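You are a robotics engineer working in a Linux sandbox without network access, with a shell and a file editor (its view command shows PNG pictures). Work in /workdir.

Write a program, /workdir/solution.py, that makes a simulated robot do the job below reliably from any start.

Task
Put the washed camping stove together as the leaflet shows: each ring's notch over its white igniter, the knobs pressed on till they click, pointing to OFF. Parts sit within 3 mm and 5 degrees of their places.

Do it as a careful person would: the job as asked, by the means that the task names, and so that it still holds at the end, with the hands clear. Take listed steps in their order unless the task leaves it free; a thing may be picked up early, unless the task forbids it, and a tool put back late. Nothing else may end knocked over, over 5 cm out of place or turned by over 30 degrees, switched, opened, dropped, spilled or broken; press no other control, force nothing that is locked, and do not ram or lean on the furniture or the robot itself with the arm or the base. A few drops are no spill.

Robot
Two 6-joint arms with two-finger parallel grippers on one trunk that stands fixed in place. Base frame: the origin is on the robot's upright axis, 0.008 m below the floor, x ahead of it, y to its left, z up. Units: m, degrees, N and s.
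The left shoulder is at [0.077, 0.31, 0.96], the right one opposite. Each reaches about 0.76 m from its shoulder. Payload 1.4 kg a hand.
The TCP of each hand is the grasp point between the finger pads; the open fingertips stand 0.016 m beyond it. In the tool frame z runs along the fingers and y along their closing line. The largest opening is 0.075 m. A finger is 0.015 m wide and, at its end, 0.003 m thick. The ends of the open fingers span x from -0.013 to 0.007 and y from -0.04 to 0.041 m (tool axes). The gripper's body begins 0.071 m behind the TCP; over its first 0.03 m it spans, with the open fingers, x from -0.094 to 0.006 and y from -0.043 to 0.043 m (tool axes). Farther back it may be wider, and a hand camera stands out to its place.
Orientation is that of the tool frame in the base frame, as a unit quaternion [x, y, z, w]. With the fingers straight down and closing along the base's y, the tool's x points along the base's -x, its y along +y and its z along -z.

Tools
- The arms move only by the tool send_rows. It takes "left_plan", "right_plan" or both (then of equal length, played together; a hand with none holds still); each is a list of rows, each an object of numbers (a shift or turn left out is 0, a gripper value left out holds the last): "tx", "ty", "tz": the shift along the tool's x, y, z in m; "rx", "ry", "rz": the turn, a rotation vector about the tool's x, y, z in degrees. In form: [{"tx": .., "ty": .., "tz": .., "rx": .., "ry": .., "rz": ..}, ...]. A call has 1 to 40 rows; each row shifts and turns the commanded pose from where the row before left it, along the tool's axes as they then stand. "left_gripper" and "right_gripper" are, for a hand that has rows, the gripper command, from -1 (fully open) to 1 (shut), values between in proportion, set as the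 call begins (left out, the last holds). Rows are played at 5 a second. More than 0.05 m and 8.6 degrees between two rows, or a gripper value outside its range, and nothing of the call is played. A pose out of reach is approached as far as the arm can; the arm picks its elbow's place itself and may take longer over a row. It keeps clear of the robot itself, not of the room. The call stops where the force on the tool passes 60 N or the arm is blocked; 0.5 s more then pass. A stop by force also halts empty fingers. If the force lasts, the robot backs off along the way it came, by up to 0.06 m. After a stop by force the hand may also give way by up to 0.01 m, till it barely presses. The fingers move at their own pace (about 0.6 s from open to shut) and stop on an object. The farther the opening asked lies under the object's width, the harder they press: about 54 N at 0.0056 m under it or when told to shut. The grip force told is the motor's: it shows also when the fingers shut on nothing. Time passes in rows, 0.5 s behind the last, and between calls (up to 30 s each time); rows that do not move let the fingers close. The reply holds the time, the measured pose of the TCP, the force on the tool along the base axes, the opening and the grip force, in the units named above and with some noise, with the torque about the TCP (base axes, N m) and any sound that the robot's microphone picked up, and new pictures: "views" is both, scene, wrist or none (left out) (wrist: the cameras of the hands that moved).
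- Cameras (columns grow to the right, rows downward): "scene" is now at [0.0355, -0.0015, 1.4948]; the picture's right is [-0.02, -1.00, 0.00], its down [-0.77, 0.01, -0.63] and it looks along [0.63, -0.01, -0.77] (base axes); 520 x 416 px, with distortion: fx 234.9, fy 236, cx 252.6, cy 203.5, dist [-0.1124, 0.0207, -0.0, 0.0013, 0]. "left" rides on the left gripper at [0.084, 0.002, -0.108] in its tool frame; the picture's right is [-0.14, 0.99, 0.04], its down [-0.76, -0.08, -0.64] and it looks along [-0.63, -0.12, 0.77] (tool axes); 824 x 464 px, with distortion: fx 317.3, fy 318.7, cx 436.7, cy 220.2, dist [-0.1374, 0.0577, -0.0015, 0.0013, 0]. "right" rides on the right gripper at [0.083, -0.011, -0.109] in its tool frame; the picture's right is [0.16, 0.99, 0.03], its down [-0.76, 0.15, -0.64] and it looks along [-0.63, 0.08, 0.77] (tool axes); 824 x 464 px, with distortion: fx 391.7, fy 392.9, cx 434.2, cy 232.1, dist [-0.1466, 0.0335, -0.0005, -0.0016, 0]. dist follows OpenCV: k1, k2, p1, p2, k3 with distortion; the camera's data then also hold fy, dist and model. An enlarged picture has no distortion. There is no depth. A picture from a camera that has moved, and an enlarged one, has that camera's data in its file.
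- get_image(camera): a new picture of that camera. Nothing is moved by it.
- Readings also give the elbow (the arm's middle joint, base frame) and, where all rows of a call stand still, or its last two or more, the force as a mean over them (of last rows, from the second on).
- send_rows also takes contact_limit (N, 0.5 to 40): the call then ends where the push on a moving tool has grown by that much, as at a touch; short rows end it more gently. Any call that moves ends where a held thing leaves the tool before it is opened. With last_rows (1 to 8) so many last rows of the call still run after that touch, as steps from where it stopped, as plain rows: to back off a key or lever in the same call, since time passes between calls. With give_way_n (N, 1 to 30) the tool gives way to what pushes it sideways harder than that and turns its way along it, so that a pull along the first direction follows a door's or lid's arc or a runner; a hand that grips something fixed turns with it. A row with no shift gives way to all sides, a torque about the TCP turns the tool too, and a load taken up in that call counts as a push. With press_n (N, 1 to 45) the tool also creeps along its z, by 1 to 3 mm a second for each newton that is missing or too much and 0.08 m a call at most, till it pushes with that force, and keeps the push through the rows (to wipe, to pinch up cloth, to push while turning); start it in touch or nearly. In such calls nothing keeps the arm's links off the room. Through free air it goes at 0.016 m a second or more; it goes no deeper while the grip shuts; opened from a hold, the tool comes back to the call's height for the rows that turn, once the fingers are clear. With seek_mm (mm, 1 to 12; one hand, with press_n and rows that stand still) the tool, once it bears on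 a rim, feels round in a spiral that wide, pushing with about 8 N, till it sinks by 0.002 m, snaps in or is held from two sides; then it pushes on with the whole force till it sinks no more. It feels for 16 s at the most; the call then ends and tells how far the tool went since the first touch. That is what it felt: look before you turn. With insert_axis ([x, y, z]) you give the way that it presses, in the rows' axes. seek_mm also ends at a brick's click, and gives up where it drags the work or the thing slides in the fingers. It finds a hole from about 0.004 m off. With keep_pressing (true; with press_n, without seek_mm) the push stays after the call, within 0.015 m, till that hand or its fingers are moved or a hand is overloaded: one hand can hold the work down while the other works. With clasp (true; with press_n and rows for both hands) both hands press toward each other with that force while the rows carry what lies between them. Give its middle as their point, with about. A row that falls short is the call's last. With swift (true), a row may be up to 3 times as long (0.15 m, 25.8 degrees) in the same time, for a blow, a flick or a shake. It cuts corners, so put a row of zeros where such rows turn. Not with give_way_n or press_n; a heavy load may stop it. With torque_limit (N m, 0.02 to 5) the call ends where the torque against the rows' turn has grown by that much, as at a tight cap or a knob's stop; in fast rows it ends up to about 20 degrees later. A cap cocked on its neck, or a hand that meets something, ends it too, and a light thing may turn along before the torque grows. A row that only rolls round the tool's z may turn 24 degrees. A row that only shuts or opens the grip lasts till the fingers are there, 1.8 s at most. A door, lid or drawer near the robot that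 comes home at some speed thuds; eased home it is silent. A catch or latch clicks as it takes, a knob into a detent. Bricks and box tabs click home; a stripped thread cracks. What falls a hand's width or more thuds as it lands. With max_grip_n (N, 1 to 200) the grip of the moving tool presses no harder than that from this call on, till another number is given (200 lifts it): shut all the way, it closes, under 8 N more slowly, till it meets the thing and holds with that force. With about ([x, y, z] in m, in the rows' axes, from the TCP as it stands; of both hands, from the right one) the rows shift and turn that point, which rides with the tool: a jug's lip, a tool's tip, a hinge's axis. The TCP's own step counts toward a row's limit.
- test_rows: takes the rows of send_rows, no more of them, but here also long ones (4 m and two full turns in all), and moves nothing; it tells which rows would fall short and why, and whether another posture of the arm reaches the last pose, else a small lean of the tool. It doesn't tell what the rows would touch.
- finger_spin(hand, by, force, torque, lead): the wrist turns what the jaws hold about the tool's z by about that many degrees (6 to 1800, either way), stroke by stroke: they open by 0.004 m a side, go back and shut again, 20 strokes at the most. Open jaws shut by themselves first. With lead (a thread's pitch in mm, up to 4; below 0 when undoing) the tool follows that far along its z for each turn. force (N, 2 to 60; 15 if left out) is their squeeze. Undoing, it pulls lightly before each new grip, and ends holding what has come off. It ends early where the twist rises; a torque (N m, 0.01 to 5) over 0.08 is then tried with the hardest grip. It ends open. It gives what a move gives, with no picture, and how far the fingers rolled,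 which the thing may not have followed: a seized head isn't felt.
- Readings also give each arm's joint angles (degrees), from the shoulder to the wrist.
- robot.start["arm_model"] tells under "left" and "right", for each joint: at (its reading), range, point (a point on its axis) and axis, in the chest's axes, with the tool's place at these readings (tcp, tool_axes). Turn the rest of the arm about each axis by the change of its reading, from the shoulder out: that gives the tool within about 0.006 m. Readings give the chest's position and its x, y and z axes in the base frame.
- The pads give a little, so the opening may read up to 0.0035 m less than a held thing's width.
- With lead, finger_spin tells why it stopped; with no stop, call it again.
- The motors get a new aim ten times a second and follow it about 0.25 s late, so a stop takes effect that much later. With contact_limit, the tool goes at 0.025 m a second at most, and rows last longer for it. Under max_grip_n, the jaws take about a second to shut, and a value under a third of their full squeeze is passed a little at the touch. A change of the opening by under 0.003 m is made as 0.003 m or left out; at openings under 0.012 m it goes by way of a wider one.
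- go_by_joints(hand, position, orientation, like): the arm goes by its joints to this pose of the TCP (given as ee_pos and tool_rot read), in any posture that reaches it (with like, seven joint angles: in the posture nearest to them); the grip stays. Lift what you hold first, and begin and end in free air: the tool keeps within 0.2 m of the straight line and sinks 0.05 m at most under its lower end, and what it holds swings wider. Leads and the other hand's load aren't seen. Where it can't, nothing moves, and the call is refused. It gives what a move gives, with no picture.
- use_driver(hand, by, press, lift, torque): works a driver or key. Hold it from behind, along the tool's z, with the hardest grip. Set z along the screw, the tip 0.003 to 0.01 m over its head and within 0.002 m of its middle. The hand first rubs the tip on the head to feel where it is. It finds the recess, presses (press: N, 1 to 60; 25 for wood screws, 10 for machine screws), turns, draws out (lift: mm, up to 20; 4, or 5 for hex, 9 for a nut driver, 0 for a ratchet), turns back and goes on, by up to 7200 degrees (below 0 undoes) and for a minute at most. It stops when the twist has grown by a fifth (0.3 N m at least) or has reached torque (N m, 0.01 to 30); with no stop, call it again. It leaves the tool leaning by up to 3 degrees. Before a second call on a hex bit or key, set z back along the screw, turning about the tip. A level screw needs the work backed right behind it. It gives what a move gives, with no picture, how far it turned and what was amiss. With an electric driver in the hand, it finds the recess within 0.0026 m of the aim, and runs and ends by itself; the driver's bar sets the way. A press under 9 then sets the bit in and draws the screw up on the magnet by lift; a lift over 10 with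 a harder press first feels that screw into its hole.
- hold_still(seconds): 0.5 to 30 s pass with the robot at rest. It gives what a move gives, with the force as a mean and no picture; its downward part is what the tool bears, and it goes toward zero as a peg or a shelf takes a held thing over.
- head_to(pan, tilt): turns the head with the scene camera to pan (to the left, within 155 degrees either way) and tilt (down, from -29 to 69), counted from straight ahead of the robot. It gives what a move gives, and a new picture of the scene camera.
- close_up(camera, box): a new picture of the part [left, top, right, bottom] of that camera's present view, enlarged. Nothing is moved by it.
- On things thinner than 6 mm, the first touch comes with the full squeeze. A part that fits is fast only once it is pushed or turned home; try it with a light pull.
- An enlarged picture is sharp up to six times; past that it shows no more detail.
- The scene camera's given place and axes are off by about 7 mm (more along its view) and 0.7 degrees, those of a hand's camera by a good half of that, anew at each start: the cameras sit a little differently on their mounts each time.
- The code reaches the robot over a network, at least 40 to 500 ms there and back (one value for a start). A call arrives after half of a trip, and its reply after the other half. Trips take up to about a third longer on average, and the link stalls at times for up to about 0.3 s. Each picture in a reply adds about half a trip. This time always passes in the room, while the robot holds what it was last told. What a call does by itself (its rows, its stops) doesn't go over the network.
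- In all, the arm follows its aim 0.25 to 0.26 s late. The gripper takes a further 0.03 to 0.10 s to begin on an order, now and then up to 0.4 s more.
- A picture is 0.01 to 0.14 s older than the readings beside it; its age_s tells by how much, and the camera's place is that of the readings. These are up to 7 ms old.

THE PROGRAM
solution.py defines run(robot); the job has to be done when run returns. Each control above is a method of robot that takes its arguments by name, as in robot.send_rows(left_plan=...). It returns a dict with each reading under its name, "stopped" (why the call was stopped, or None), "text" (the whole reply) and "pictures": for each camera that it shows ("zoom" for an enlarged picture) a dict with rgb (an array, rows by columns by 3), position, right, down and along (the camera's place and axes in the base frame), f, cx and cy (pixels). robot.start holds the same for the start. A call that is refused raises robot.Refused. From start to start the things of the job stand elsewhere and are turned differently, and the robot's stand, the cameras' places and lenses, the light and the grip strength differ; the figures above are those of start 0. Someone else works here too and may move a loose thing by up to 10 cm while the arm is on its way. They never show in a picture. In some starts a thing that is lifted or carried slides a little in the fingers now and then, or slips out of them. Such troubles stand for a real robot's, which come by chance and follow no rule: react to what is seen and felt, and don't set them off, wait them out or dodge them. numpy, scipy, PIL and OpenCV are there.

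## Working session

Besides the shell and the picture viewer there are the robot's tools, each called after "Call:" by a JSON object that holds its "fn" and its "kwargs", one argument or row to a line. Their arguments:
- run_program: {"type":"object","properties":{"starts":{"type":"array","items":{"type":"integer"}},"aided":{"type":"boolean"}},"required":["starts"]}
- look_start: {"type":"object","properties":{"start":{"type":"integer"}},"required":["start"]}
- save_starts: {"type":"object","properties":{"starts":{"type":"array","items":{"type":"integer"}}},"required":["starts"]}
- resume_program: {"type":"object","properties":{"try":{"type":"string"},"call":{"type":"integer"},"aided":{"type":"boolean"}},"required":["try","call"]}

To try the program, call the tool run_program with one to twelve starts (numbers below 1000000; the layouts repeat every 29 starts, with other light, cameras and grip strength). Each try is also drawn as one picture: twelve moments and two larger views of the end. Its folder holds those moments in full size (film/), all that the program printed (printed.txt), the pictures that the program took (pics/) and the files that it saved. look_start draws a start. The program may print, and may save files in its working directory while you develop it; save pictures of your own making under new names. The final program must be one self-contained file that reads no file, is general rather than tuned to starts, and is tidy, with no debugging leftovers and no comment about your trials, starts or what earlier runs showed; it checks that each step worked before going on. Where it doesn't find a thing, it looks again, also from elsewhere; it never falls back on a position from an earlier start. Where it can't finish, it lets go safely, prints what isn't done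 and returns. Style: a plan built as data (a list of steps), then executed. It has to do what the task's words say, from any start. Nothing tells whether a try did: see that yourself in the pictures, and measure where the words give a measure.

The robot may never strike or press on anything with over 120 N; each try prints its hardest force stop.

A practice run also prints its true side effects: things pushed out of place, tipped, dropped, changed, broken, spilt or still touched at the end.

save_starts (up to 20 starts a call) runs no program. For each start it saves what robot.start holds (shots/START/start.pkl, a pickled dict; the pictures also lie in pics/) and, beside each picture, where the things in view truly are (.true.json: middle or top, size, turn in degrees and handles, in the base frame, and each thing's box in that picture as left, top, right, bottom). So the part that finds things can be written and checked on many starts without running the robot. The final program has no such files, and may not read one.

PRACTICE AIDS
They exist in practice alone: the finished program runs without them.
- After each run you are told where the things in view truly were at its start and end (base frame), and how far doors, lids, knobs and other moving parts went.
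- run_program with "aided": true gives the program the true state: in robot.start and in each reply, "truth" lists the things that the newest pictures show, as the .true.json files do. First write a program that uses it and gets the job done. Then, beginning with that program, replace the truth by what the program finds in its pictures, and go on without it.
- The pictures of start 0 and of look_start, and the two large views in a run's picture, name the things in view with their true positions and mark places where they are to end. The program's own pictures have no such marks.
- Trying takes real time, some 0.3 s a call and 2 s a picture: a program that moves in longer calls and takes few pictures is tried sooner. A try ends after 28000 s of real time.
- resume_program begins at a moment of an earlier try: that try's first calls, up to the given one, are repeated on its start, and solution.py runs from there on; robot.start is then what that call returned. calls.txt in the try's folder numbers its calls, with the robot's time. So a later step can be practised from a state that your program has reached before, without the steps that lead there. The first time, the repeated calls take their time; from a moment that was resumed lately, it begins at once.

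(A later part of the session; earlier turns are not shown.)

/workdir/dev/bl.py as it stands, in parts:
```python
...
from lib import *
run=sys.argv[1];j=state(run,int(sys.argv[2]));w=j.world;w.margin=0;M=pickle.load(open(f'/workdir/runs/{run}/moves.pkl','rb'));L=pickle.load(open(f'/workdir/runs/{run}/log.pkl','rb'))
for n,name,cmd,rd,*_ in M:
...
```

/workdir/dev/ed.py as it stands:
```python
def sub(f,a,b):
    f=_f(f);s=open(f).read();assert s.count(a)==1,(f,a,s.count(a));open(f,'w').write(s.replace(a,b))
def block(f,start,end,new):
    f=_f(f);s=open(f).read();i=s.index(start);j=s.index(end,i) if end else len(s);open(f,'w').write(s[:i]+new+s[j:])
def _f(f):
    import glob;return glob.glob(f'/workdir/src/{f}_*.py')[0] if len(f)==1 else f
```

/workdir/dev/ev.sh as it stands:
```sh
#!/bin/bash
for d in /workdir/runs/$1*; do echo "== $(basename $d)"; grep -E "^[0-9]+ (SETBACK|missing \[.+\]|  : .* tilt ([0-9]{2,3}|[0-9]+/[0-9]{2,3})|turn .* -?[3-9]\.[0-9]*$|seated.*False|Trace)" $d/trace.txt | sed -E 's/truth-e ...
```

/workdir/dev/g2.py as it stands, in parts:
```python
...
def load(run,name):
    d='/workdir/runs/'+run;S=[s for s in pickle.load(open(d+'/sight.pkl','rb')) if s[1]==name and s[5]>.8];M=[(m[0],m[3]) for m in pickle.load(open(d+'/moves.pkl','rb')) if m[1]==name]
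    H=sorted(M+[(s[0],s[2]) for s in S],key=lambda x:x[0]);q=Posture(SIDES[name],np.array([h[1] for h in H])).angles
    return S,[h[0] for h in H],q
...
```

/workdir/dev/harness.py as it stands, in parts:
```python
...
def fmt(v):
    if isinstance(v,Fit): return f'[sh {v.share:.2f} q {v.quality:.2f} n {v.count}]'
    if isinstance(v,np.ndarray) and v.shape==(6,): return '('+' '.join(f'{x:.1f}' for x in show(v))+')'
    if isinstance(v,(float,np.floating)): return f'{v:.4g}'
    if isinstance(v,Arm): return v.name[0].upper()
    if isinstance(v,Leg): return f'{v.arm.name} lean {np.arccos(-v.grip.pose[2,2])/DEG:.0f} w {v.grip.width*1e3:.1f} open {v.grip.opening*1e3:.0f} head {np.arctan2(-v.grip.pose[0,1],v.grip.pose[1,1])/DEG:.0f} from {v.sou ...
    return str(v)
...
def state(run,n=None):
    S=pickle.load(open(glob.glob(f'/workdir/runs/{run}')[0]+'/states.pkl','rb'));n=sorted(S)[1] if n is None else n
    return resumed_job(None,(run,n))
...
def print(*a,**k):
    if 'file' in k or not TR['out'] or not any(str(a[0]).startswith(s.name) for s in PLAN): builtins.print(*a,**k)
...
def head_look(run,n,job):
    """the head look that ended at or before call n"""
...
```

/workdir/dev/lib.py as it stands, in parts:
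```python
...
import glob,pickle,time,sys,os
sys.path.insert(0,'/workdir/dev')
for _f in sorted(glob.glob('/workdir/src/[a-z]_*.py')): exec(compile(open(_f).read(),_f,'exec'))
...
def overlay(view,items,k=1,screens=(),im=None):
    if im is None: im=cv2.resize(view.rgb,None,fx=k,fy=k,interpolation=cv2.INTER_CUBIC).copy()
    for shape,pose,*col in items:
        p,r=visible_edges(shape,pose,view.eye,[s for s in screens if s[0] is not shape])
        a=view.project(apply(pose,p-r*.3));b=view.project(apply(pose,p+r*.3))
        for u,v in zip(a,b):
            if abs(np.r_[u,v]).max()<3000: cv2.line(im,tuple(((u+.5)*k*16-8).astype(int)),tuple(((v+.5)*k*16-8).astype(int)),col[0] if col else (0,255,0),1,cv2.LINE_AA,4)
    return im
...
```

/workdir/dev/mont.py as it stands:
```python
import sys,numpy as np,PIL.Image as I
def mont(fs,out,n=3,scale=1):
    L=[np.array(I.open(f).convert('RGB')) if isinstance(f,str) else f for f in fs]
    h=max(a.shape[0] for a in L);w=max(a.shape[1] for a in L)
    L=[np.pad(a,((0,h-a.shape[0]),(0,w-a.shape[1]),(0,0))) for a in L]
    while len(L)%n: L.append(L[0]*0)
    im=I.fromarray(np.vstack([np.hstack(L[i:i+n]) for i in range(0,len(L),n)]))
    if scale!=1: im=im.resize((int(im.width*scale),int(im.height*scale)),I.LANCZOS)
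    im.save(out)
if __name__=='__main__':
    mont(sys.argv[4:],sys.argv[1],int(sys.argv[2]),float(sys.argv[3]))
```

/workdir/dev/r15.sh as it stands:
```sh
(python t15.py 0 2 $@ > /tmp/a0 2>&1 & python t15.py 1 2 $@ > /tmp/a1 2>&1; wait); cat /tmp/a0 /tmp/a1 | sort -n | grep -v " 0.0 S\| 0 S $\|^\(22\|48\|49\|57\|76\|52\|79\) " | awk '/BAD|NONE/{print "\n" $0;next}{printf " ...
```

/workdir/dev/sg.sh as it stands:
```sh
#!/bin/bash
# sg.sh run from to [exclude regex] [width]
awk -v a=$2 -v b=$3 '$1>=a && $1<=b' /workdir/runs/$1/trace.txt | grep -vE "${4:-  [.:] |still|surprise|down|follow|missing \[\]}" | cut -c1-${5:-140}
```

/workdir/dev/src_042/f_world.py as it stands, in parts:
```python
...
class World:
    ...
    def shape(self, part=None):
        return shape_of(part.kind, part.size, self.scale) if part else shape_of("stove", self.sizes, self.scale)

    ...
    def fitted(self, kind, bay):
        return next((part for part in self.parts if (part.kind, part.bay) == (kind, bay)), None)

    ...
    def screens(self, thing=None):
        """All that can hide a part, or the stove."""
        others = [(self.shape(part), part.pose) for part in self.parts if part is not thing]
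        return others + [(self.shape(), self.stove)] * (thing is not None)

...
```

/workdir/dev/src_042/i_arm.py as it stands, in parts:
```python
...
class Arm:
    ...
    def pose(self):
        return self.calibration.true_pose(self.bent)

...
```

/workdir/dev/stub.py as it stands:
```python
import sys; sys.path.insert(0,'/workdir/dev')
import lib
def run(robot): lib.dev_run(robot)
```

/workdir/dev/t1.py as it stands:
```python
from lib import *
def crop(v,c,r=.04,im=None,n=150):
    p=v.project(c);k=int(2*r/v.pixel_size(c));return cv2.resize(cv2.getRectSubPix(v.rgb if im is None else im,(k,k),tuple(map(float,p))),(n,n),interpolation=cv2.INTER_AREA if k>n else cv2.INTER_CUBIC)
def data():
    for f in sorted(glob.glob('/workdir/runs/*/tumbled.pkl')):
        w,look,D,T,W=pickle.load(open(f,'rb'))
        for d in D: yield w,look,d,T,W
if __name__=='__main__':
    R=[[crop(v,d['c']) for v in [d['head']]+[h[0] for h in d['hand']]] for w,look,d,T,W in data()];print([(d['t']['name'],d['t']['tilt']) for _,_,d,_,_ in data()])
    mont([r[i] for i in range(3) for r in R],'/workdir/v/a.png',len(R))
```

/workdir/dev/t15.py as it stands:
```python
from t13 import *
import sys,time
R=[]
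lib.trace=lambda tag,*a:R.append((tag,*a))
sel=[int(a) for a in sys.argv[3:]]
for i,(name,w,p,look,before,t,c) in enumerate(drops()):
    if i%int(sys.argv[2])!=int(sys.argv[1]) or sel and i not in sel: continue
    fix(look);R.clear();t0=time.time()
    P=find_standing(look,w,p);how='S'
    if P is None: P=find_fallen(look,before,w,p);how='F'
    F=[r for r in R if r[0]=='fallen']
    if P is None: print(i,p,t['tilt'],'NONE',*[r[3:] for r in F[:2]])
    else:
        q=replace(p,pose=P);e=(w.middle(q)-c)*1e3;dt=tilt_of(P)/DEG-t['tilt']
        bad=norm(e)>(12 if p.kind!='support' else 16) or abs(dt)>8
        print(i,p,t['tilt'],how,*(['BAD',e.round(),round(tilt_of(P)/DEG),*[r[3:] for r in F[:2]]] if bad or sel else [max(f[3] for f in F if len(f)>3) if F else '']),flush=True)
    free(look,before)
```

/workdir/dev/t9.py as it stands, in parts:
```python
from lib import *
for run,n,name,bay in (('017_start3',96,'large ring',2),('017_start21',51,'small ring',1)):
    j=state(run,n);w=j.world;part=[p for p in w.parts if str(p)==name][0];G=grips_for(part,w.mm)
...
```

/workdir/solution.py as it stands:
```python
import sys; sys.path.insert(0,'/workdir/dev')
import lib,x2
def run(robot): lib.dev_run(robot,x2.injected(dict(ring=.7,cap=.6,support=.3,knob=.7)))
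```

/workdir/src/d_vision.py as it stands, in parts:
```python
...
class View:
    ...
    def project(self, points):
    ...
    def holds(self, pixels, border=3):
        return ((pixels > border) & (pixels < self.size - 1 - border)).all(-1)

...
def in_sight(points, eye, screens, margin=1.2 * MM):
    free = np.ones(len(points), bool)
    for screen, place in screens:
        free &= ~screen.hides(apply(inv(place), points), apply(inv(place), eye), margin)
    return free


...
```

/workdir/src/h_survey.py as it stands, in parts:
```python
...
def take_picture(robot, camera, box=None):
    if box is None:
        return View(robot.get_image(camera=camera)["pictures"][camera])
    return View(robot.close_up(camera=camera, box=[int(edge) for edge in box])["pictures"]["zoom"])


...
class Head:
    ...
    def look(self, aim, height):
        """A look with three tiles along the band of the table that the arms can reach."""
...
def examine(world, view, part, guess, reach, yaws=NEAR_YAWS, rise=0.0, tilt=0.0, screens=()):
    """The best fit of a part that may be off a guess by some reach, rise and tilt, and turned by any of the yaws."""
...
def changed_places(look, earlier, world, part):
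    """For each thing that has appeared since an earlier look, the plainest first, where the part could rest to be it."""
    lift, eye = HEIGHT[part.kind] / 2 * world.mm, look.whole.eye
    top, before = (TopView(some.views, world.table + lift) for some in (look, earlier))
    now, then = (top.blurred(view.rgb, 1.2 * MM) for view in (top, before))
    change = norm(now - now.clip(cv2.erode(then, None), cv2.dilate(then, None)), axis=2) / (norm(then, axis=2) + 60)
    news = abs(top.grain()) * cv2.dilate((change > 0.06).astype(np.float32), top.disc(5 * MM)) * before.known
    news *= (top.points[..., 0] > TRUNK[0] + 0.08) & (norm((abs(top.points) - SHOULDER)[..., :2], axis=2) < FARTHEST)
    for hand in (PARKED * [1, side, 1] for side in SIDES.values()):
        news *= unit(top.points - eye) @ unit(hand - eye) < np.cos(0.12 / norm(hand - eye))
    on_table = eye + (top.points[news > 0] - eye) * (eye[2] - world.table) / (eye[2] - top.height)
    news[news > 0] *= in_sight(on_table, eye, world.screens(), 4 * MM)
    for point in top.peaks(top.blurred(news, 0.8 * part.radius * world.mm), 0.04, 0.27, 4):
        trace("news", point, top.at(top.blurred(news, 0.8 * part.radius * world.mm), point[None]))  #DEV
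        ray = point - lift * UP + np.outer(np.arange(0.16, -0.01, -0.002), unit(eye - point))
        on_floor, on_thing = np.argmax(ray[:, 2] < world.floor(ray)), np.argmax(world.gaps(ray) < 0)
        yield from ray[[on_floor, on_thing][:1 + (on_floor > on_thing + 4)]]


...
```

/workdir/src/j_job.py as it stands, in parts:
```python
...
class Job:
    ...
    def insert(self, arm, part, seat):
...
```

```bash
cd /workdir/dev && python - <<'E'
from ed import *
sub('h',"news[news > 0] *= in_sight(on_table, eye, world.screens(), 4 * MM)","news[news > 0] *= np.where(in_sight(on_table, eye, world.screens(), 3 * MM), 1, 0.25)")
E
sh r15.sh 13 20 51 64 69 59 27 60 37 65| cut -c1-420; cat > /tmp/q.py <<'E'
import sys;sys.path.insert(0,'/workdir/dev')
from lib import *
import lib
for run,n0,n,kind in (('043_start23',383,396,'small ring'),('043_start26',1152,1272,'knob')):
    L=pickle.load(open(f'/workdir/runs/{run}/log.pkl','rb'));before=state(run,n0).tidy_look;j=state(run,n);w=j.world
    p=[q for q in w.parts if q.is_tumbled][0];w.parts.remove(p)
    k=max(i for i in range(n) if L[i][0]=='get_image' and L[i][1]['camera']=='scene');look=head_look(run,k,j)
    lib.trace=lambda tag,*a:print(tag,*a);list(changed_places(look,before,w,p))
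E
python /tmp/q.py
```

```text
13 small ring 90 F BAD [ -16. -346.   -6.] 3 ('0.79/50/3', '0.78/49/3', '0.75/47/2', '0.93/56/141', '0.82/58/110') ('0.77/79/92', '0.73/70/90', '0.73/66/89', '0.53/50/82', '0.49/56/59')

20 large ring 170 F BAD [-91.  18.  14.] 107 ('0.71/60/170', '0.49/37/48', '0.48/39/52', '0.48/38/14', '0.56/26/62') ('0.47/55/13', '0.51/48/61', '0.40/40/46', '0.44/51/19', '0.50/63/167')

27 support 12 F BAD [ 2. -1.  0.] 12 ('0.94/298/12', '0.91/289/12', '0.71/221/11', '0.51/188/14', '0.50/186/14')

37 support 3 F BAD [-3. -1. -1.] 3 ('0.95/300/3', '0.54/182/4', '0.58/195/6', '0.55/194/9', '0.50/196/7')

51 small ring 49 F BAD [-0. -0.  0.] 46 ('0.60/59/46', '0.65/43/63', '0.48/52/44', '0.61/33/61', '0.51/54/13')

59 support 30 NONE ('0.44/162/23', '0.40/147/31', '0.36/137/31', '0.35/132/24', '0.29/120/16')

60 support 10 F BAD [-2. -2. -1.] 10 ('0.82/268/10', '0.62/217/13', '0.59/208/7', '0.55/197/14', '0.53/186/6')

64 knob 180 F BAD [-0.  0.  1.] 179 ('1.14/89/179', '1.12/90/179', '1.09/88/179', '0.93/50/32', '0.88/50/34')

65 knob 115 F BAD [-3.  1.  4.] 90 ('1.04/45/90', '1.03/80/116', '0.83/45/90', '0.68/23/88', '0.62/22/87') ('0.79/65/54', '0.72/60/54', '0.64/28/90', '0.71/32/94', '0.67/41/54')

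69 support 4 F BAD [ 1. -0.  1.] 4 ('0.87/271/4', '0.85/265/4', '0.71/227/3', '0.53/174/2', '0.56/209/11')
news [ 0.43 -0.16  0.77] [0.73]
news [ 0.57 -0.35  0.77] [0.34]
news [ 0.37 -0.06  0.77] [0.29]
news [0.26 0.01 0.74] [0.42]
news [0.57 0.04 0.74] [0.29]
```

```bash
cd /workdir/dev && cat pp.sh; timeout 560 ./pp.sh 0 29 0 0 2>&1 | cut -c1-110 | tail -32; cp stub.py ../solution.py
```

```text
#!/bin/bash
cd /workdir/dev; python p3.py "range($1,$2,2)" $3 $4 > /tmp/a & python p3.py "range($1+1,$2,2)" $3 $4 >/tmp/b; wait; sort -n /tmp/a /tmp/b | grep -E "${5:-.}"
0 0 0.96 s1L45r59~L45 legs 18 15
1 1 1.00 s1L55r37 legs 15 10
2 2 1.08 legs 15 10
3 3 1.06 draw39 r0L27^L27 c2*sR34L50 s2R60 legs 17 15
5 5 1.08 s2R50r37 k1L20^L10 legs 16 12
6 6 1.04 s1L60 legs 17 13
7 7 1.07 r0R27^L27 legs 15 10
8 8 1.00 r0R15^L20 legs 14 8
9 9 1.08 r0R20^L20 legs 16 13
10 10 0.97 s2R55r59~L40 legs 16 12
11 11 1.08 r0R10^L40 legs 14 5
12 12 1.08 legs 17 18
13 13 1.05 r1L27^L40 legs 16 13
14 14 0.97 legs 14 7
15 15 1.02 r2L20^R34 legs 15 10
16 16 1.06 legs 14 9
17 17 0.94 s2R55r59~R45 legs 15 10
18 18 1.01 legs 14 5
19 19 1.00 legs 14 6
20 20 1.04 legs 15 9
21 21 1.05 draw38 r1R20^L50 r2L27^R40 r0R27^L45 s1L55r37 legs 17 19
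22 22 0.93 legs 17 15
23 23 0.94 legs 14 9
24 24 1.04 legs 16 15
25 25 1.03 legs 15 11
26 26 1.00 legs 17 16
27 27 1.05 r0R10^L34 c1R34t legs 13 5
28 28 1.01 legs 14 8
```

Call:
{"fn": "run_program", "kwargs": {
  "starts": [0,3,5,20,52,55,57,30],
  "aided": true
}}

```text
start 0: the program ran to its end; ended at 1054 s after 854 calls; force stops 0; side effects: none; picture: runs/044_start0/film.png
truly, at the start (base frame, m): medium burner ring middle [0.492, 0.27, 0.76], turned -93.0 degrees; medium burner cap middle [0.449, 0.019, 0.753], turned -111.0 degrees; pan support middle [0.608, 0.555, 0.769], turned -28.0 degrees; small burner ring middle [0.549, -0.299, 0.76], turned -165.0 degrees; small burner cap middle [0.405, -0.358, 0.753], turned 18.0 degrees; pan support middle [0.744, 0.464, 0.769], turned 139.0 degrees; large burner ring middle [0.487, -0.423, 0.76], turned 15.0 degrees; large burner cap middle [0.452, 0.11, 0.753], turned -72.0 degrees; pan support middle [0.696, -0.331, 0.769], turned 121.0 degrees; stove knob middle [0.492, 0.177, 0.76], turned 113.0 degrees; stove knob middle [0.391, -0.196, 0.76], turned -54.0 degrees; stove knob middle [0.42, -0.095, 0.76], turned -20.0 degrees; camping stove middle [0.653, 0.065, 0.784], turned -98.0 degrees
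truly, at the end (base frame, m): medium burner ring middle [0.697, 0.209, 0.812], turned -98.0 degrees; medium burner cap middle [0.696, 0.209, 0.823], turned -120.0 degrees; pan support middle [0.695, 0.21, 0.82], turned -98.0 degrees; small burner ring middle [0.675, 0.062, 0.812], turned -97.0 degrees; small burner cap middle [0.674, 0.062, 0.823], turned 99.0 degrees; pan support middle [0.676, 0.061, 0.82], turned 82.0 degrees; large burner ring middle [0.655, -0.087, 0.812], turned -98.0 degrees; large burner cap middle [0.655, -0.087, 0.823], turned -96.0 degrees; pan support middle [0.655, -0.086, 0.82], turned 82.0 degrees; stove knob middle [0.581, 0.226, 0.818], turned -98.0 degrees; stove knob middle [0.54, -0.07, 0.818], turned -97.0 degrees; stove knob middle [0.561, 0.078, 0.818], turned -98.0 degrees
The stove is put together.
cpu 86

start 3: the program ran to its end; ended at 1059 s after 946 calls; force stops 0; side effects: none; picture: runs/044_start3/film.png
truly, at the start (base frame, m): medium burner ring middle [0.496, 0.155, 0.744], turned -15.0 degrees; medium burner cap middle [0.449, 0.216, 0.737], turned 50.0 degrees; pan support middle [0.458, 0.541, 0.755], turned -141.0 degrees; small burner ring middle [0.67, -0.283, 0.744], turned 129.0 degrees; small burner cap middle [0.514, 0.049, 0.737], turned -139.0 degrees; pan support middle [0.658, 0.594, 0.755], turned -80.0 degrees; large burner ring middle [0.535, -0.145, 0.744], turned -57.0 degrees; large burner cap middle [0.494, -0.033, 0.737], turned -71.0 degrees; pan support middle [0.738, -0.108, 0.755], turned 65.0 degrees; stove knob middle [0.442, 0.322, 0.744], turned -29.0 degrees; stove knob middle [0.628, -0.219, 0.744], turned 53.0 degrees; stove knob middle [0.46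, 0.062, 0.744], turned 136.0 degrees
truly, at the end (base frame, m): medium burner ring middle [0.65, 0.373, 0.801], turned -82.0 degrees; medium burner cap middle [0.649, 0.373, 0.814], turned 13.0 degrees; pan support middle [0.673, 0.21, 0.81], turned -172.0 degrees; small burner ring middle [0.672, 0.211, 0.801], turned -81.0 degrees; small burner cap middle [0.671, 0.21, 0.814], turned -122.0 degrees; pan support middle [0.65, 0.372, 0.81], turned -82.0 degrees; large burner ring middle [0.695, 0.049, 0.801], turned -80.0 degrees; large burner cap middle [0.695, 0.049, 0.814], turned -64.0 degrees; pan support middle [0.694, 0.049, 0.81], turned 8.0 degrees; stove knob middle [0.524, 0.356, 0.808], turned -83.0 degrees; stove knob middle [0.568, 0.032, 0.808], turned -82.0 degrees; stove knob middle [0.546, 0.194, 0.808], turned -83.0 degrees
Not done: put the caps on the rings
cpu 117

start 5: the program ran to its end; ended at 1389 s after 973 calls; force stops 0; side effects: none; picture: runs/044_start5/film.png
truly, at the start (base frame, m): medium burner ring middle [0.535, -0.291, 0.754], turned 179.0 degrees; medium burner cap middle [0.352, 0.496, 0.746], turned -176.0 degrees; pan support middle [0.499, 0.655, 0.764], turned 12.0 degrees; small burner ring middle [0.405, 0.064, 0.754], turned -39.0 degrees; small burner cap middle [0.41, -0.002, 0.746], turned 77.0 degrees; pan support middle [0.663, 0.691, 0.764], turned -166.0 degrees; large burner ring middle [0.462, -0.154, 0.754], turned 1.0 degrees; large burner cap middle [0.411, 0.179, 0.746], turned 142.0 degrees; pan support middle [0.709, -0.172, 0.764], turned -6.0 degrees; stove knob middle [0.514, 0.525, 0.754], turned -23.0 degrees; stove knob middle [0.368, 0.391, 0.754], turned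 -2.0 degrees; stove knob middle [0.446, -0.067, 0.754], turned -168.0 degrees; camping stove middle [0.596, 0.221, 0.781], turned -76.0 degrees
truly, at the end (base frame, m): medium burner ring middle [0.581, 0.389, 0.812], turned -76.0 degrees; medium burner cap middle [0.581, 0.39, 0.825], turned -132.0 degrees; pan support middle [0.58, 0.389, 0.821], turned 14.0 degrees; small burner cap middle [0.619, 0.227, 0.825], turned 78.0 degrees; pan support middle [0.568, 0.639, 0.764], turned -168.0 degrees; large burner ring middle [0.661, 0.064, 0.812], turned -76.0 degrees; large burner cap middle [0.66, 0.064, 0.825], turned 81.0 degrees; pan support middle [0.69, -0.175, 0.764], turned -5.0 degrees; stove knob middle [0.508, 0.519, 0.754], turned -4.0 degrees; stove knob middle [0.368, 0.391, 0.754], turned -2.0 degrees; stove knob middle [0.446, -0.067, 0.754], turned -168.0 degrees
Not done: set the pan supports into the wells; press the knobs on, pointing to OFF
cpu 103

start 20: the program ran to its end; ended at 1112 s after 901 calls; force stops 0; side effects: none; picture: runs/044_start20/film.png
truly, at the start (base frame, m): medium burner ring middle [0.349, -0.444, 0.762], turned -10.0 degrees; medium burner cap middle [0.274, -0.281, 0.755], turned 24.0 degrees; pan support middle [0.503, 0.373, 0.772], turned -167.0 degrees; small burner ring middle [0.354, -0.381, 0.762], turned 16.0 degrees; small burner cap middle [0.38, 0.207, 0.755], turned -146.0 degrees; pan support middle [0.75, 0.405, 0.772], turned 170.0 degrees; large burner ring middle [0.498, -0.471, 0.762], turned 175.0 degrees; large burner cap middle [0.349, -0.084, 0.755], turned -116.0 degrees; pan support middle [0.626, -0.399, 0.772], turned -77.0 degrees; stove knob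 middle [0.626, 0.324, 0.762], turned -44.0 degrees; stove knob middle [0.383, 0.129, 0.762], turned -37.0 degrees; stove knob middle [0.522, -0.312, 0.762], turned 15.0 degrees; camping stove middle [0.561, -0.012, 0.788], turned -101.0 degrees
truly, at the end (base frame, m): medium burner ring middle [0.616, 0.143, 0.818], turned -102.0 degrees; medium burner cap middle [0.615, 0.143, 0.831], turned 88.0 degrees; pan support middle [0.585, -0.016, 0.827], turned 169.0 degrees; small burner ring middle [0.586, -0.016, 0.818], turned -102.0 degrees; small burner cap middle [0.585, -0.016, 0.831], turned -172.0 degrees; pan support middle [0.617, 0.142, 0.827], turned 169.0 degrees; large burner ring middle [0.554, -0.175, 0.818], turned -101.0 degrees; large burner cap middle [0.553, -0.175, 0.831], turned -82.0 degrees; pan support middle [0.554, -0.176, 0.827], turned -101.0 degrees; stove knob middle [0.493, 0.167, 0.825], turned -101.0 degrees; stove knob middle [0.462, 0.008, 0.825], turned -102.0 degrees; stove knob middle [0.431, -0.151, 0.825], turned -101.0 degrees
The stove is put together.
cpu 111

start 52: the program ran to its end; ended at 1372 s after 1055 calls; force stops 0; side effects: none; picture: runs/044_start52/film.png
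truly, at the start (base frame, m): medium burner ring middle [0.304, -0.355, 0.758], turned 155.0 degrees; medium burner cap middle [0.398, -0.032, 0.752], turned 25.0 degrees; pan support middle [0.471, 0.325, 0.767], turned 18.0 degrees; small burner ring middle [0.331, -0.173, 0.758], turned -131.0 degrees; small burner cap middle [0.383, -0.319, 0.752], turned -173.0 degrees; pan support middle [0.71, 0.239, 0.767], turned -73.0 degrees; large burner ring middle [0.552, -0.381, 0.758], turned -114.0 degrees; large burner cap middle [0.392, 0.114, 0.752], turned 60.0 degrees; pan support middle [0.669, -0.412, 0.767], turned -16.0 degrees; stove knob middle [0.392, 0.227, 0.758], turned -4.0 degrees; stove knob middle [0.553, 0.183, 0.758], turned -110.0 degrees; stove knob middle [0.373, -0.423, 0.758], turned -164.0 degrees; camping stove middle [0.575, -0.081, 0.781], turned -99.0 degrees
truly, at the end (base frame, m): medium burner cap middle [0.62, 0.059, 0.82], turned 16.0 degrees; pan support middle [0.62, 0.058, 0.816], turned -9.0 degrees; small burner cap middle [0.597, -0.085, 0.82], turned 147.0 degrees; pan support middle [0.597, -0.085, 0.816], turned -99.0 degrees; large burner ring middle [0.573, -0.227, 0.809], turned -99.0 degrees; large burner cap middle [0.573, -0.227, 0.82], turned 20.0 degrees; pan support middle [0.573, -0.227, 0.816], turned -9.0 degrees; stove knob middle [0.508, 0.077, 0.814], turned -100.0 degrees; stove knob middle [0.485, -0.066, 0.814], turned -99.0 degrees; stove knob middle [0.462, -0.21, 0.814], turned -99.0 degrees
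The stove is put together.
cpu 83

start 55: the program ran to its end; ended at 1251 s after 985 calls; force stops 0; side effects: none; picture: runs/044_start55/film.png
truly, at the start (base frame, m): medium burner ring middle [0.421, 0.028, 0.744], turned 84.0 degrees; medium burner cap middle [0.582, -0.278, 0.737], turned 3.0 degrees; pan support middle [0.412, 0.574, 0.754], turned 164.0 degrees; small burner ring middle [0.441, -0.036, 0.744], turned 79.0 degrees; small burner cap middle [0.405, 0.325, 0.737], turned -161.0 degrees; pan support middle [0.641, 0.615, 0.754], turned -14.0 degrees; large burner ring middle [0.458, -0.171, 0.744], turned 75.0 degrees; large burner cap middle [0.429, 0.119, 0.737], turned -91.0 degrees; pan support middle [0.763, -0.123, 0.754], turned 106.0 degrees; stove knob middle [0.409, 0.38, 0.744], turned -117.0 degrees; stove knob middle [0.447, 0.227, 0.744], turned 169.0 degrees; stove knob middle [0.569, -0.154, 0.744], turned 88.0 degrees; camping stove middle [0.63, 0.214, 0.769], turned -85.0 degrees
truly, at the end (base frame, m): medium burner ring middle [0.639, 0.371, 0.798], turned -84.0 degrees; medium burner cap middle [0.639, 0.371, 0.81], turned 84.0 degrees; pan support middle [0.652, 0.216, 0.806], turned -175.0 degrees; small burner ring middle [0.654, 0.216, 0.798], turned -85.0 degrees; small burner cap middle [0.653, 0.217, 0.81], turned 114.0 degrees; pan support middle [0.638, 0.37, 0.806], turned 5.0 degrees; large burner ring middle [0.667, 0.063, 0.798], turned -85.0 degrees; large burner cap middle [0.668, 0.063, 0.81], turned -145.0 degrees; pan support middle [0.666, 0.062, 0.806], turned -175.0 degrees; stove knob middle [0.519, 0.36, 0.805], turned -85.0 degrees; stove knob middle [0.533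, 0.205, 0.805], turned -85.0 degrees; stove knob middle [0.548, 0.051, 0.805], turned -85.0 degrees
The stove is put together.
cpu 115

start 57: the program ran to its end; ended at 842 s after 685 calls; force stops 0; side effects: none; picture: runs/044_start57/film.png
truly, at the start (base frame, m): medium burner ring middle [0.35, 0.153, 0.748], turned 146.0 degrees; medium burner cap middle [0.333, -0.001, 0.741], turned -151.0 degrees; pan support middle [0.449, 0.521, 0.758], turned 115.0 degrees; small burner ring middle [0.484, -0.212, 0.748], turned -57.0 degrees; small burner cap middle [0.34, 0.251, 0.741], turned -87.0 degrees; pan support middle [0.644, 0.476, 0.758], turned -31.0 degrees; large burner ring middle [0.514, -0.373, 0.748], turned -21.0 degrees; large burner cap middle [0.373, -0.145, 0.741], turned -57.0 degrees; pan support middle [0.651, -0.335, 0.758], turned 172.0 degrees; stove knob middle [0.525, 0.412, 0.748], turned 180.0 degrees; stove knob middle [0.335, 0.069, 0.748], turned -149.0 degrees; stove knob middle [0.355, -0.374, 0.748], turned -34.0 degrees; camping stove middle [0.56, 0.071, 0.774], turned -88.0 degrees
truly, at the end (base frame, m): medium burner ring middle [0.578, 0.229, 0.803], turned -88.0 degrees; medium burner cap middle [0.578, 0.229, 0.815], turned -164.0 degrees; pan support middle [0.577, 0.228, 0.811], turned 92.0 degrees; small burner ring middle [0.583, 0.071, 0.803], turned -88.0 degrees; small burner cap middle [0.583, 0.071, 0.815], turned -26.0 degrees; pan support middle [0.582, 0.071, 0.811], turned 2.0 degrees; large burner ring middle [0.588, -0.086, 0.803], turned -88.0 degrees; large burner cap middle [0.589, -0.085, 0.815], turned -10.0 degrees; pan support middle [0.587, -0.086,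 0.811], turned -178.0 degrees; stove knob middle [0.456, 0.225, 0.809], turned -89.0 degrees; stove knob middle [0.461, 0.068, 0.809], turned -89.0 degrees; stove knob middle [0.466, -0.089, 0.809], turned -88.0 degrees
The stove is put together.
cpu 59

start 30: the program ran to its end; ended at 959 s after 744 calls; force stops 0; side effects: none; picture: runs/044_start30/film.png
truly, at the start (base frame, m): medium burner ring middle [0.354, -0.348, 0.753], turned 162.0 degrees; medium burner cap middle [0.458, 0.187, 0.746], turned 78.0 degrees; pan support middle [0.596, 0.345, 0.763], turned 107.0 degrees; small burner ring middle [0.473, 0.428, 0.753], turned 25.0 degrees; small burner cap middle [0.422, -0.095, 0.746], turned -74.0 degrees; pan support middle [0.798, 0.283, 0.763], turned 94.0 degrees; large burner ring middle [0.355, -0.263, 0.753], turned 169.0 degrees; large burner cap middle [0.542, -0.463, 0.746], turned -27.0 degrees; pan support middle [0.677, -0.412, 0.763], turned 172.0 degrees; stove knob middle [0.423, 0.133, 0.753], turned -176.0 degrees; stove knob middle [0.449, -0.323, 0.753], turned -75.0 degrees; stove knob middle [0.414, 0.048, 0.753], turned 91.0 degrees; camping stove middle [0.615, -0.021, 0.778], turned -101.0 degrees
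truly, at the end (base frame, m): medium burner ring middle [0.668, 0.126, 0.806], turned -101.0 degrees; medium burner cap middle [0.668, 0.126, 0.818], turned 142.0 degrees; pan support middle [0.667, 0.126, 0.814], turned 79.0 degrees; small burner ring middle [0.638, -0.025, 0.806], turned -101.0 degrees; small burner cap middle [0.638, -0.025, 0.818], turned -26.0 degrees; pan support middle [0.638, -0.026, 0.814], turned 79.0 degrees; large burner ring middle [0.608, -0.177, 0.806], turned -101.0 degrees; large burner cap middle [0.609, -0.177, 0.818], turned 22.0 degrees; pan support middle [0.608, -0.177, 0.814], turned 169.0 degrees; stove knob middle [0.55, 0.149, 0.813], turned -101.0 degrees; stove knob middle [0.49, -0.154, 0.813], turned -101.0 degrees; stove knob middle [0.52, -0.002, 0.813], turned -101.0 degrees
The stove is put together.
cpu 72
```

```bash
cd /workdir && dev/ev.sh 044 | cut -c1-160 | head -90; grep "still.*cap\|lead.*cap\|side\|missing \['" runs/044_start3/trace.txt | awk '$1>700' | cut -c1-130 | head -30
```

```text
== 044_start0
53 the large ring is not where it was
== 044_start20
172 the right arm : the held thing left the tool
188 : small ring [ 0.44 -0.35 0.79] [ 7.8 4.7 -8.9] tilt 48/118.0
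190 the small ring is not where it was
205 : small ring [ 0.45 -0.33 0.77] [-0.6 0. -1.1] tilt 48/46.9
253 the right arm : the held thing left the tool
== 044_start3
559 the fingers have not closed squarely on the support
585 the fingers have not closed squarely on the support
881 the large cap can't be brought to its place
886 the large cap can't be brought to its place
891 the large cap can't be brought to its place
== 044_start30
== 044_start5
334 the left arm : the held thing left the tool
501 the support does not come up
533 the support does not come up
564 the support does not come up
== 044_start52
345 the medium cap has slid too far in the fingers
385 the medium cap has slid too far in the fingers
423 the medium cap has slid too far in the fingers
720 turn medium ring 4.065
762 turn medium ring 4.015
== 044_start55
544 the left arm : the held thing left the tool
708 seated support (2.8 0.5 -0.1 -0.1 -0.2 0.0) False
719 the left arm : the held thing left the tool
== 044_start57
471 the right arm : the held thing left the tool
730 still medium cap [sh 0.98 q 0.86 n 25] (-1.0 0.3 -0.0 -0.0 0.0 0.0)
730 still large cap [sh 0.46 q 0.36 n 15] (-0.2 1.8 0.0 -0.0 -0.0 -0.0)
730 still small cap [sh 0.99 q 0.92 n 25] (-1.7 1.0 -0.0 -0.0 0.0 0.0)
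785 still medium cap [sh 0.98 q 0.86 n 25] (-1.0 0.3 -0.0 -0.0 0.0 0.0)
785 still large cap [sh 0.47 q 0.35 n 21] (-4.0 1.2 -0.0 0.0 0.0 0.0)
785 still small cap [sh 0.99 q 0.91 n 25] (-1.7 1.0 -0.0 -0.0 0.0 0.0)
875 still medium cap [sh 0.94 q 0.85 n 24] (-1.0 0.2 -0.0 -0.0 0.0 0.0)
875 still large cap [sh 0.46 q 0.34 n 15] (-0.1 1.8 0.0 -0.0 -0.0 -0.0)
875 still small cap [sh 0.99 q 0.91 n 25] (-1.7 1.0 -0.0 -0.0 0.0 0.0)
876 lead large cap [0.18 0.86 0.74] [sh 0.19 q 0.17 n 13]
877 lead large cap [0.46 0.85 0.74] [sh 0.19 q 0.18 n 13]
878 lead large cap [ 0.8  -0.9   0.74] [sh 0.41 q 0.20 n 27]
879 lead large cap [0.83 0.22 0.74] [sh 0.04 q 0.01 n 1]
879 lead large cap [ 0.78 -0.88  0.74] [sh 0.31 q 0.15 n 20]
880 lead large cap [0.79 0.46 0.74] [sh 0.19 q 0.03 n 4]
880 lead large cap [0.82 0.28 0.74] [sh 0.14 q 0.03 n 3]
881 lead large cap [ 0.17 -0.54  0.74] [sh 0.16 q 0.07 n 11]
881 lead large cap [0.74 0.42 0.8 ] [sh 0.23 q 0.15 n 12]
881 lead large cap [0.75 0.36 0.8 ] [sh 0.16 q 0.12 n 8]
881 lead large cap [0.76 0.2  0.8 ] [sh 0.13 q 0.07 n 6]
881 lead large cap [0.7  0.05 0.82] [sh 0.72 q 0.64 n 31]
881 side 1.202 0.6141
886 still medium cap [sh 0.94 q 0.84 n 24] (-1.0 0.3 -0.0 -0.0 0.0 0.0)
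886 still small cap [sh 0.99 q 0.91 n 25] (-1.7 1.0 -0.0 -0.0 0.0 0.0)
886 still large cap [sh 0.72 q 0.64 n 31] (0.0 0.0 -0.0 0.0 0.0 0.0)
891 still medium cap [sh 0.94 q 0.84 n 24] (-1.0 0.2 -0.0 -0.0 0.0 0.0)
891 still small cap [sh 0.99 q 0.91 n 25] (-1.7 1.0 -0.0 -0.0 0.0 0.0)
891 still large cap [sh 0.72 q 0.64 n 31] (0.0 0.0 -0.0 0.0 0.0 -0.0)
896 still medium cap [sh 0.94 q 0.84 n 24] (-1.0 0.2 -0.0 -0.0 0.0 0.0)
896 still small cap [sh 0.99 q 0.91 n 25] (-1.7 1.0 -0.0 -0.0 0.0 0.0)
```

```bash
cd /workdir/dev && grep "still large cap" ../runs/044_start3/trace.txt | cut -c1-100 | tail -12 | head -9; cat > /tmp/q.py <<'E'
import sys;sys.path.insert(0,'/workdir/dev')
from t1 import *
run='044_start3';L=pickle.load(open(f'/workdir/runs/{run}/log.pkl','rb'));S=pickle.load(open(f'/workdir/runs/{run}/states.pkl','rb'))
n=min(k for k in S if k>=785);j=state(run,n);w=j.world;p=w.fitted('cap',2)
k=max(i for i in range(n) if L[i][0]=='get_image' and L[i][1]['camera']=='scene');look=head_look(run,k,j)
c=p.pose[:3,3];v=[v for v in look.details if v.holds(v.project(c),40)][0];r=examine(w,v,p,p.pose,4*MM);print(fmt(r))
mont([crop(v,c,.07,n=400),crop(v,c,.07,im=overlay(v,[(w.shape(p),p.pose)],screens=w.screens(p)),n=400)],'/workdir/v/a.png',2)
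E
python /tmp/q.py; grep -n "def overlay" -A14 lib.py | head -30; cd ..; dev/sg.sh 044_start5 486 503 "still\|lead\|  :" 150
```

```text
891 still large cap [sh 0.72 q 0.64 n 31] (0.0 0.0 -0.0 0.0 0.0 -0.0)
896 still large cap [sh 0.72 q 0.64 n 31] (0.0 -0.0 -0.0 0.0 0.0 -0.0)
901 still large cap [sh 0.72 q 0.64 n 30] (0.0 -0.0 -0.0 0.0 0.0 -0.0)
906 still large cap [sh 0.72 q 0.65 n 30] (0.0 0.0 -0.0 0.0 0.0 0.0)
911 still large cap [sh 0.72 q 0.65 n 30] (0.0 0.0 -0.0 0.0 0.0 0.0)
916 still large cap [sh 0.72 q 0.65 n 30] (0.0 -0.0 -0.0 0.0 0.0 0.0)
921 still large cap [sh 0.72 q 0.65 n 30] (0.0 0.0 -0.0 0.0 0.0 0.0)
926 still large cap [sh 0.72 q 0.65 n 30] (0.0 -0.0 -0.0 0.0 0.0 -0.0)
931 still large cap [sh 0.72 q 0.65 n 30] (0.0 0.0 -0.0 0.0 0.0 0.0)
[sh 0.47 q 0.35 n 21]
8:def overlay(view,items,k=1,screens=(),im=None):
9-    if im is None: im=cv2.resize(view.rgb,None,fx=k,fy=k,interpolation=cv2.INTER_CUBIC).copy()
10-    for shape,pose,*col in items:
11-        p,r=visible_edges(shape,pose,view.eye,[s for s in screens if s[0] is not shape])
12-        a=view.project(apply(pose,p-r*.3));b=view.project(apply(pose,p+r*.3))
13-        for u,v in zip(a,b):
14-            if abs(np.r_[u,v]).max()<3000: cv2.line(im,tuple(((u+.5)*k*16-8).astype(int)),tuple(((v+.5)*k*16-8).astype(int)),col[0] if col else (0,255,0),1,cv2.LINE_AA,4)
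15-    return im
16-def true_stove(things):
17-    t=[t for t in things if 'stove'==t['name'].split()[-1]]
18-    if not t: return None,None
19-    t=t[0];s=max(t['size'][:2])/.48;z=t['centre'][2]-t['size'][2]/2
20-    return upright([*t['centre'][:2],z],t['yaw']*DEG)@frame(origin=np.array([0,-.011,.0582])*s),s
21-import json,PIL.Image
22-def load_pic(f):
486   . L 9 lag (-0.2 4.0 -1.2 -0.2 -0.2 0.2) F [-1. -1. -1.] w 0.0205   
487 spot support [sh 0.89 q 0.83 n 160] moved (1.5 -7.9 2.3 0.0 -0.2 -0.7) truth-est [-0.5  6.6 -5. ] yaw 0.3 tilt 0/0.4
488   . L 1 lag (-2.0 0.0 -6.4 -0.8 0.4 -0.3) F [3. 2. 0.] w 0.0205   
489   . L 1 lag (-2.1 2.1 -4.4 -0.5 0.5 -0.0) F [ 1.  1. -1.] w 0.0205   
490   . L 2 lag (1.1 3.3 -2.8 0.0 -0.1 -0.0) F [-1. -1.  0.] w 0.0205   
490 down (-2.5 -2.3 3.9 -0.8 0.6 -0.3) 0.002765
491   . L 1 lag (0.1 2.8 -1.9 -0.1 0.1 0.1) F [-5. -5.  2.] w 0.0205   
491 down (1.2 0.0 -1.0 -0.7 0.5 -0.5) 0.001869
492   . L 1 lag (2.1 3.6 6.1 0.4 -0.3 0.1) F [ 2.  2. -1.] w 0.0205   
493   . L 2 lag (-0.3 3.4 4.1 0.3 -0.1 0.4) F [ 5.  4. -1.] w 0.0205   
494   . L 1 lag (1.9 2.4 5.8 0.2 -0.5 -0.1) F [ 2.  2. -1.] w 0.0205   
495   . L 1 lag (0.3 1.3 -1.9 0.1 -0.3 -0.1) F [-1. -2.  0.] w 0.0205   
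496   . L 1 lag (0.9 0.8 -1.1 -0.1 -0.1 -0.3) F [-4. -2.  1.] w 0.0205   
497   . L 1 lag (0.8 1.2 -1.5 -0.1 -0.0 -0.1) F [-1.  0.  0.] w 0.0085 {'left_gripper': 1.0}  
497 width 0.0085 0.008101
498   . L 7 lag (18.0 11.5 51.6 4.0 -6.0 -0.9) F [ 1.  1. -6.] w 0.0085   
499   . L 4 lag (24.7 14.7 73.2 5.3 -8.4 -0.7) F [ 2.  1. -7.] w 0.0085   
500   . L 5 lag (33.7 19.9 100.1 7.7 -12.3 -1.2) F [  0.   0. -10.] w 0.0085   
501 hold support [sh 0.76 q 0.71 n 127] moved (0.9 0.4 0.4 0.6 -0.9 -0.0) truth-est [-1.3  6.1 -2.6] yaw 0.5 tilt 2/1.6
501 rose 0.00115
501 SETBACK the support does not come up
502   . L 6 lag (39.2 23.5 117.4 9.9 -15.3 -1.6) F [  0.   2. -10.] w 0.0085   
503   . L 2 lag (38.5 23.9 108.6 9.8 -15.2 -1.5) F [  5.   4. -11.] w 0.0085   
503 down (0.7 -0.4 9.3 0.1 -0.1 -0.1) -0.01264
```

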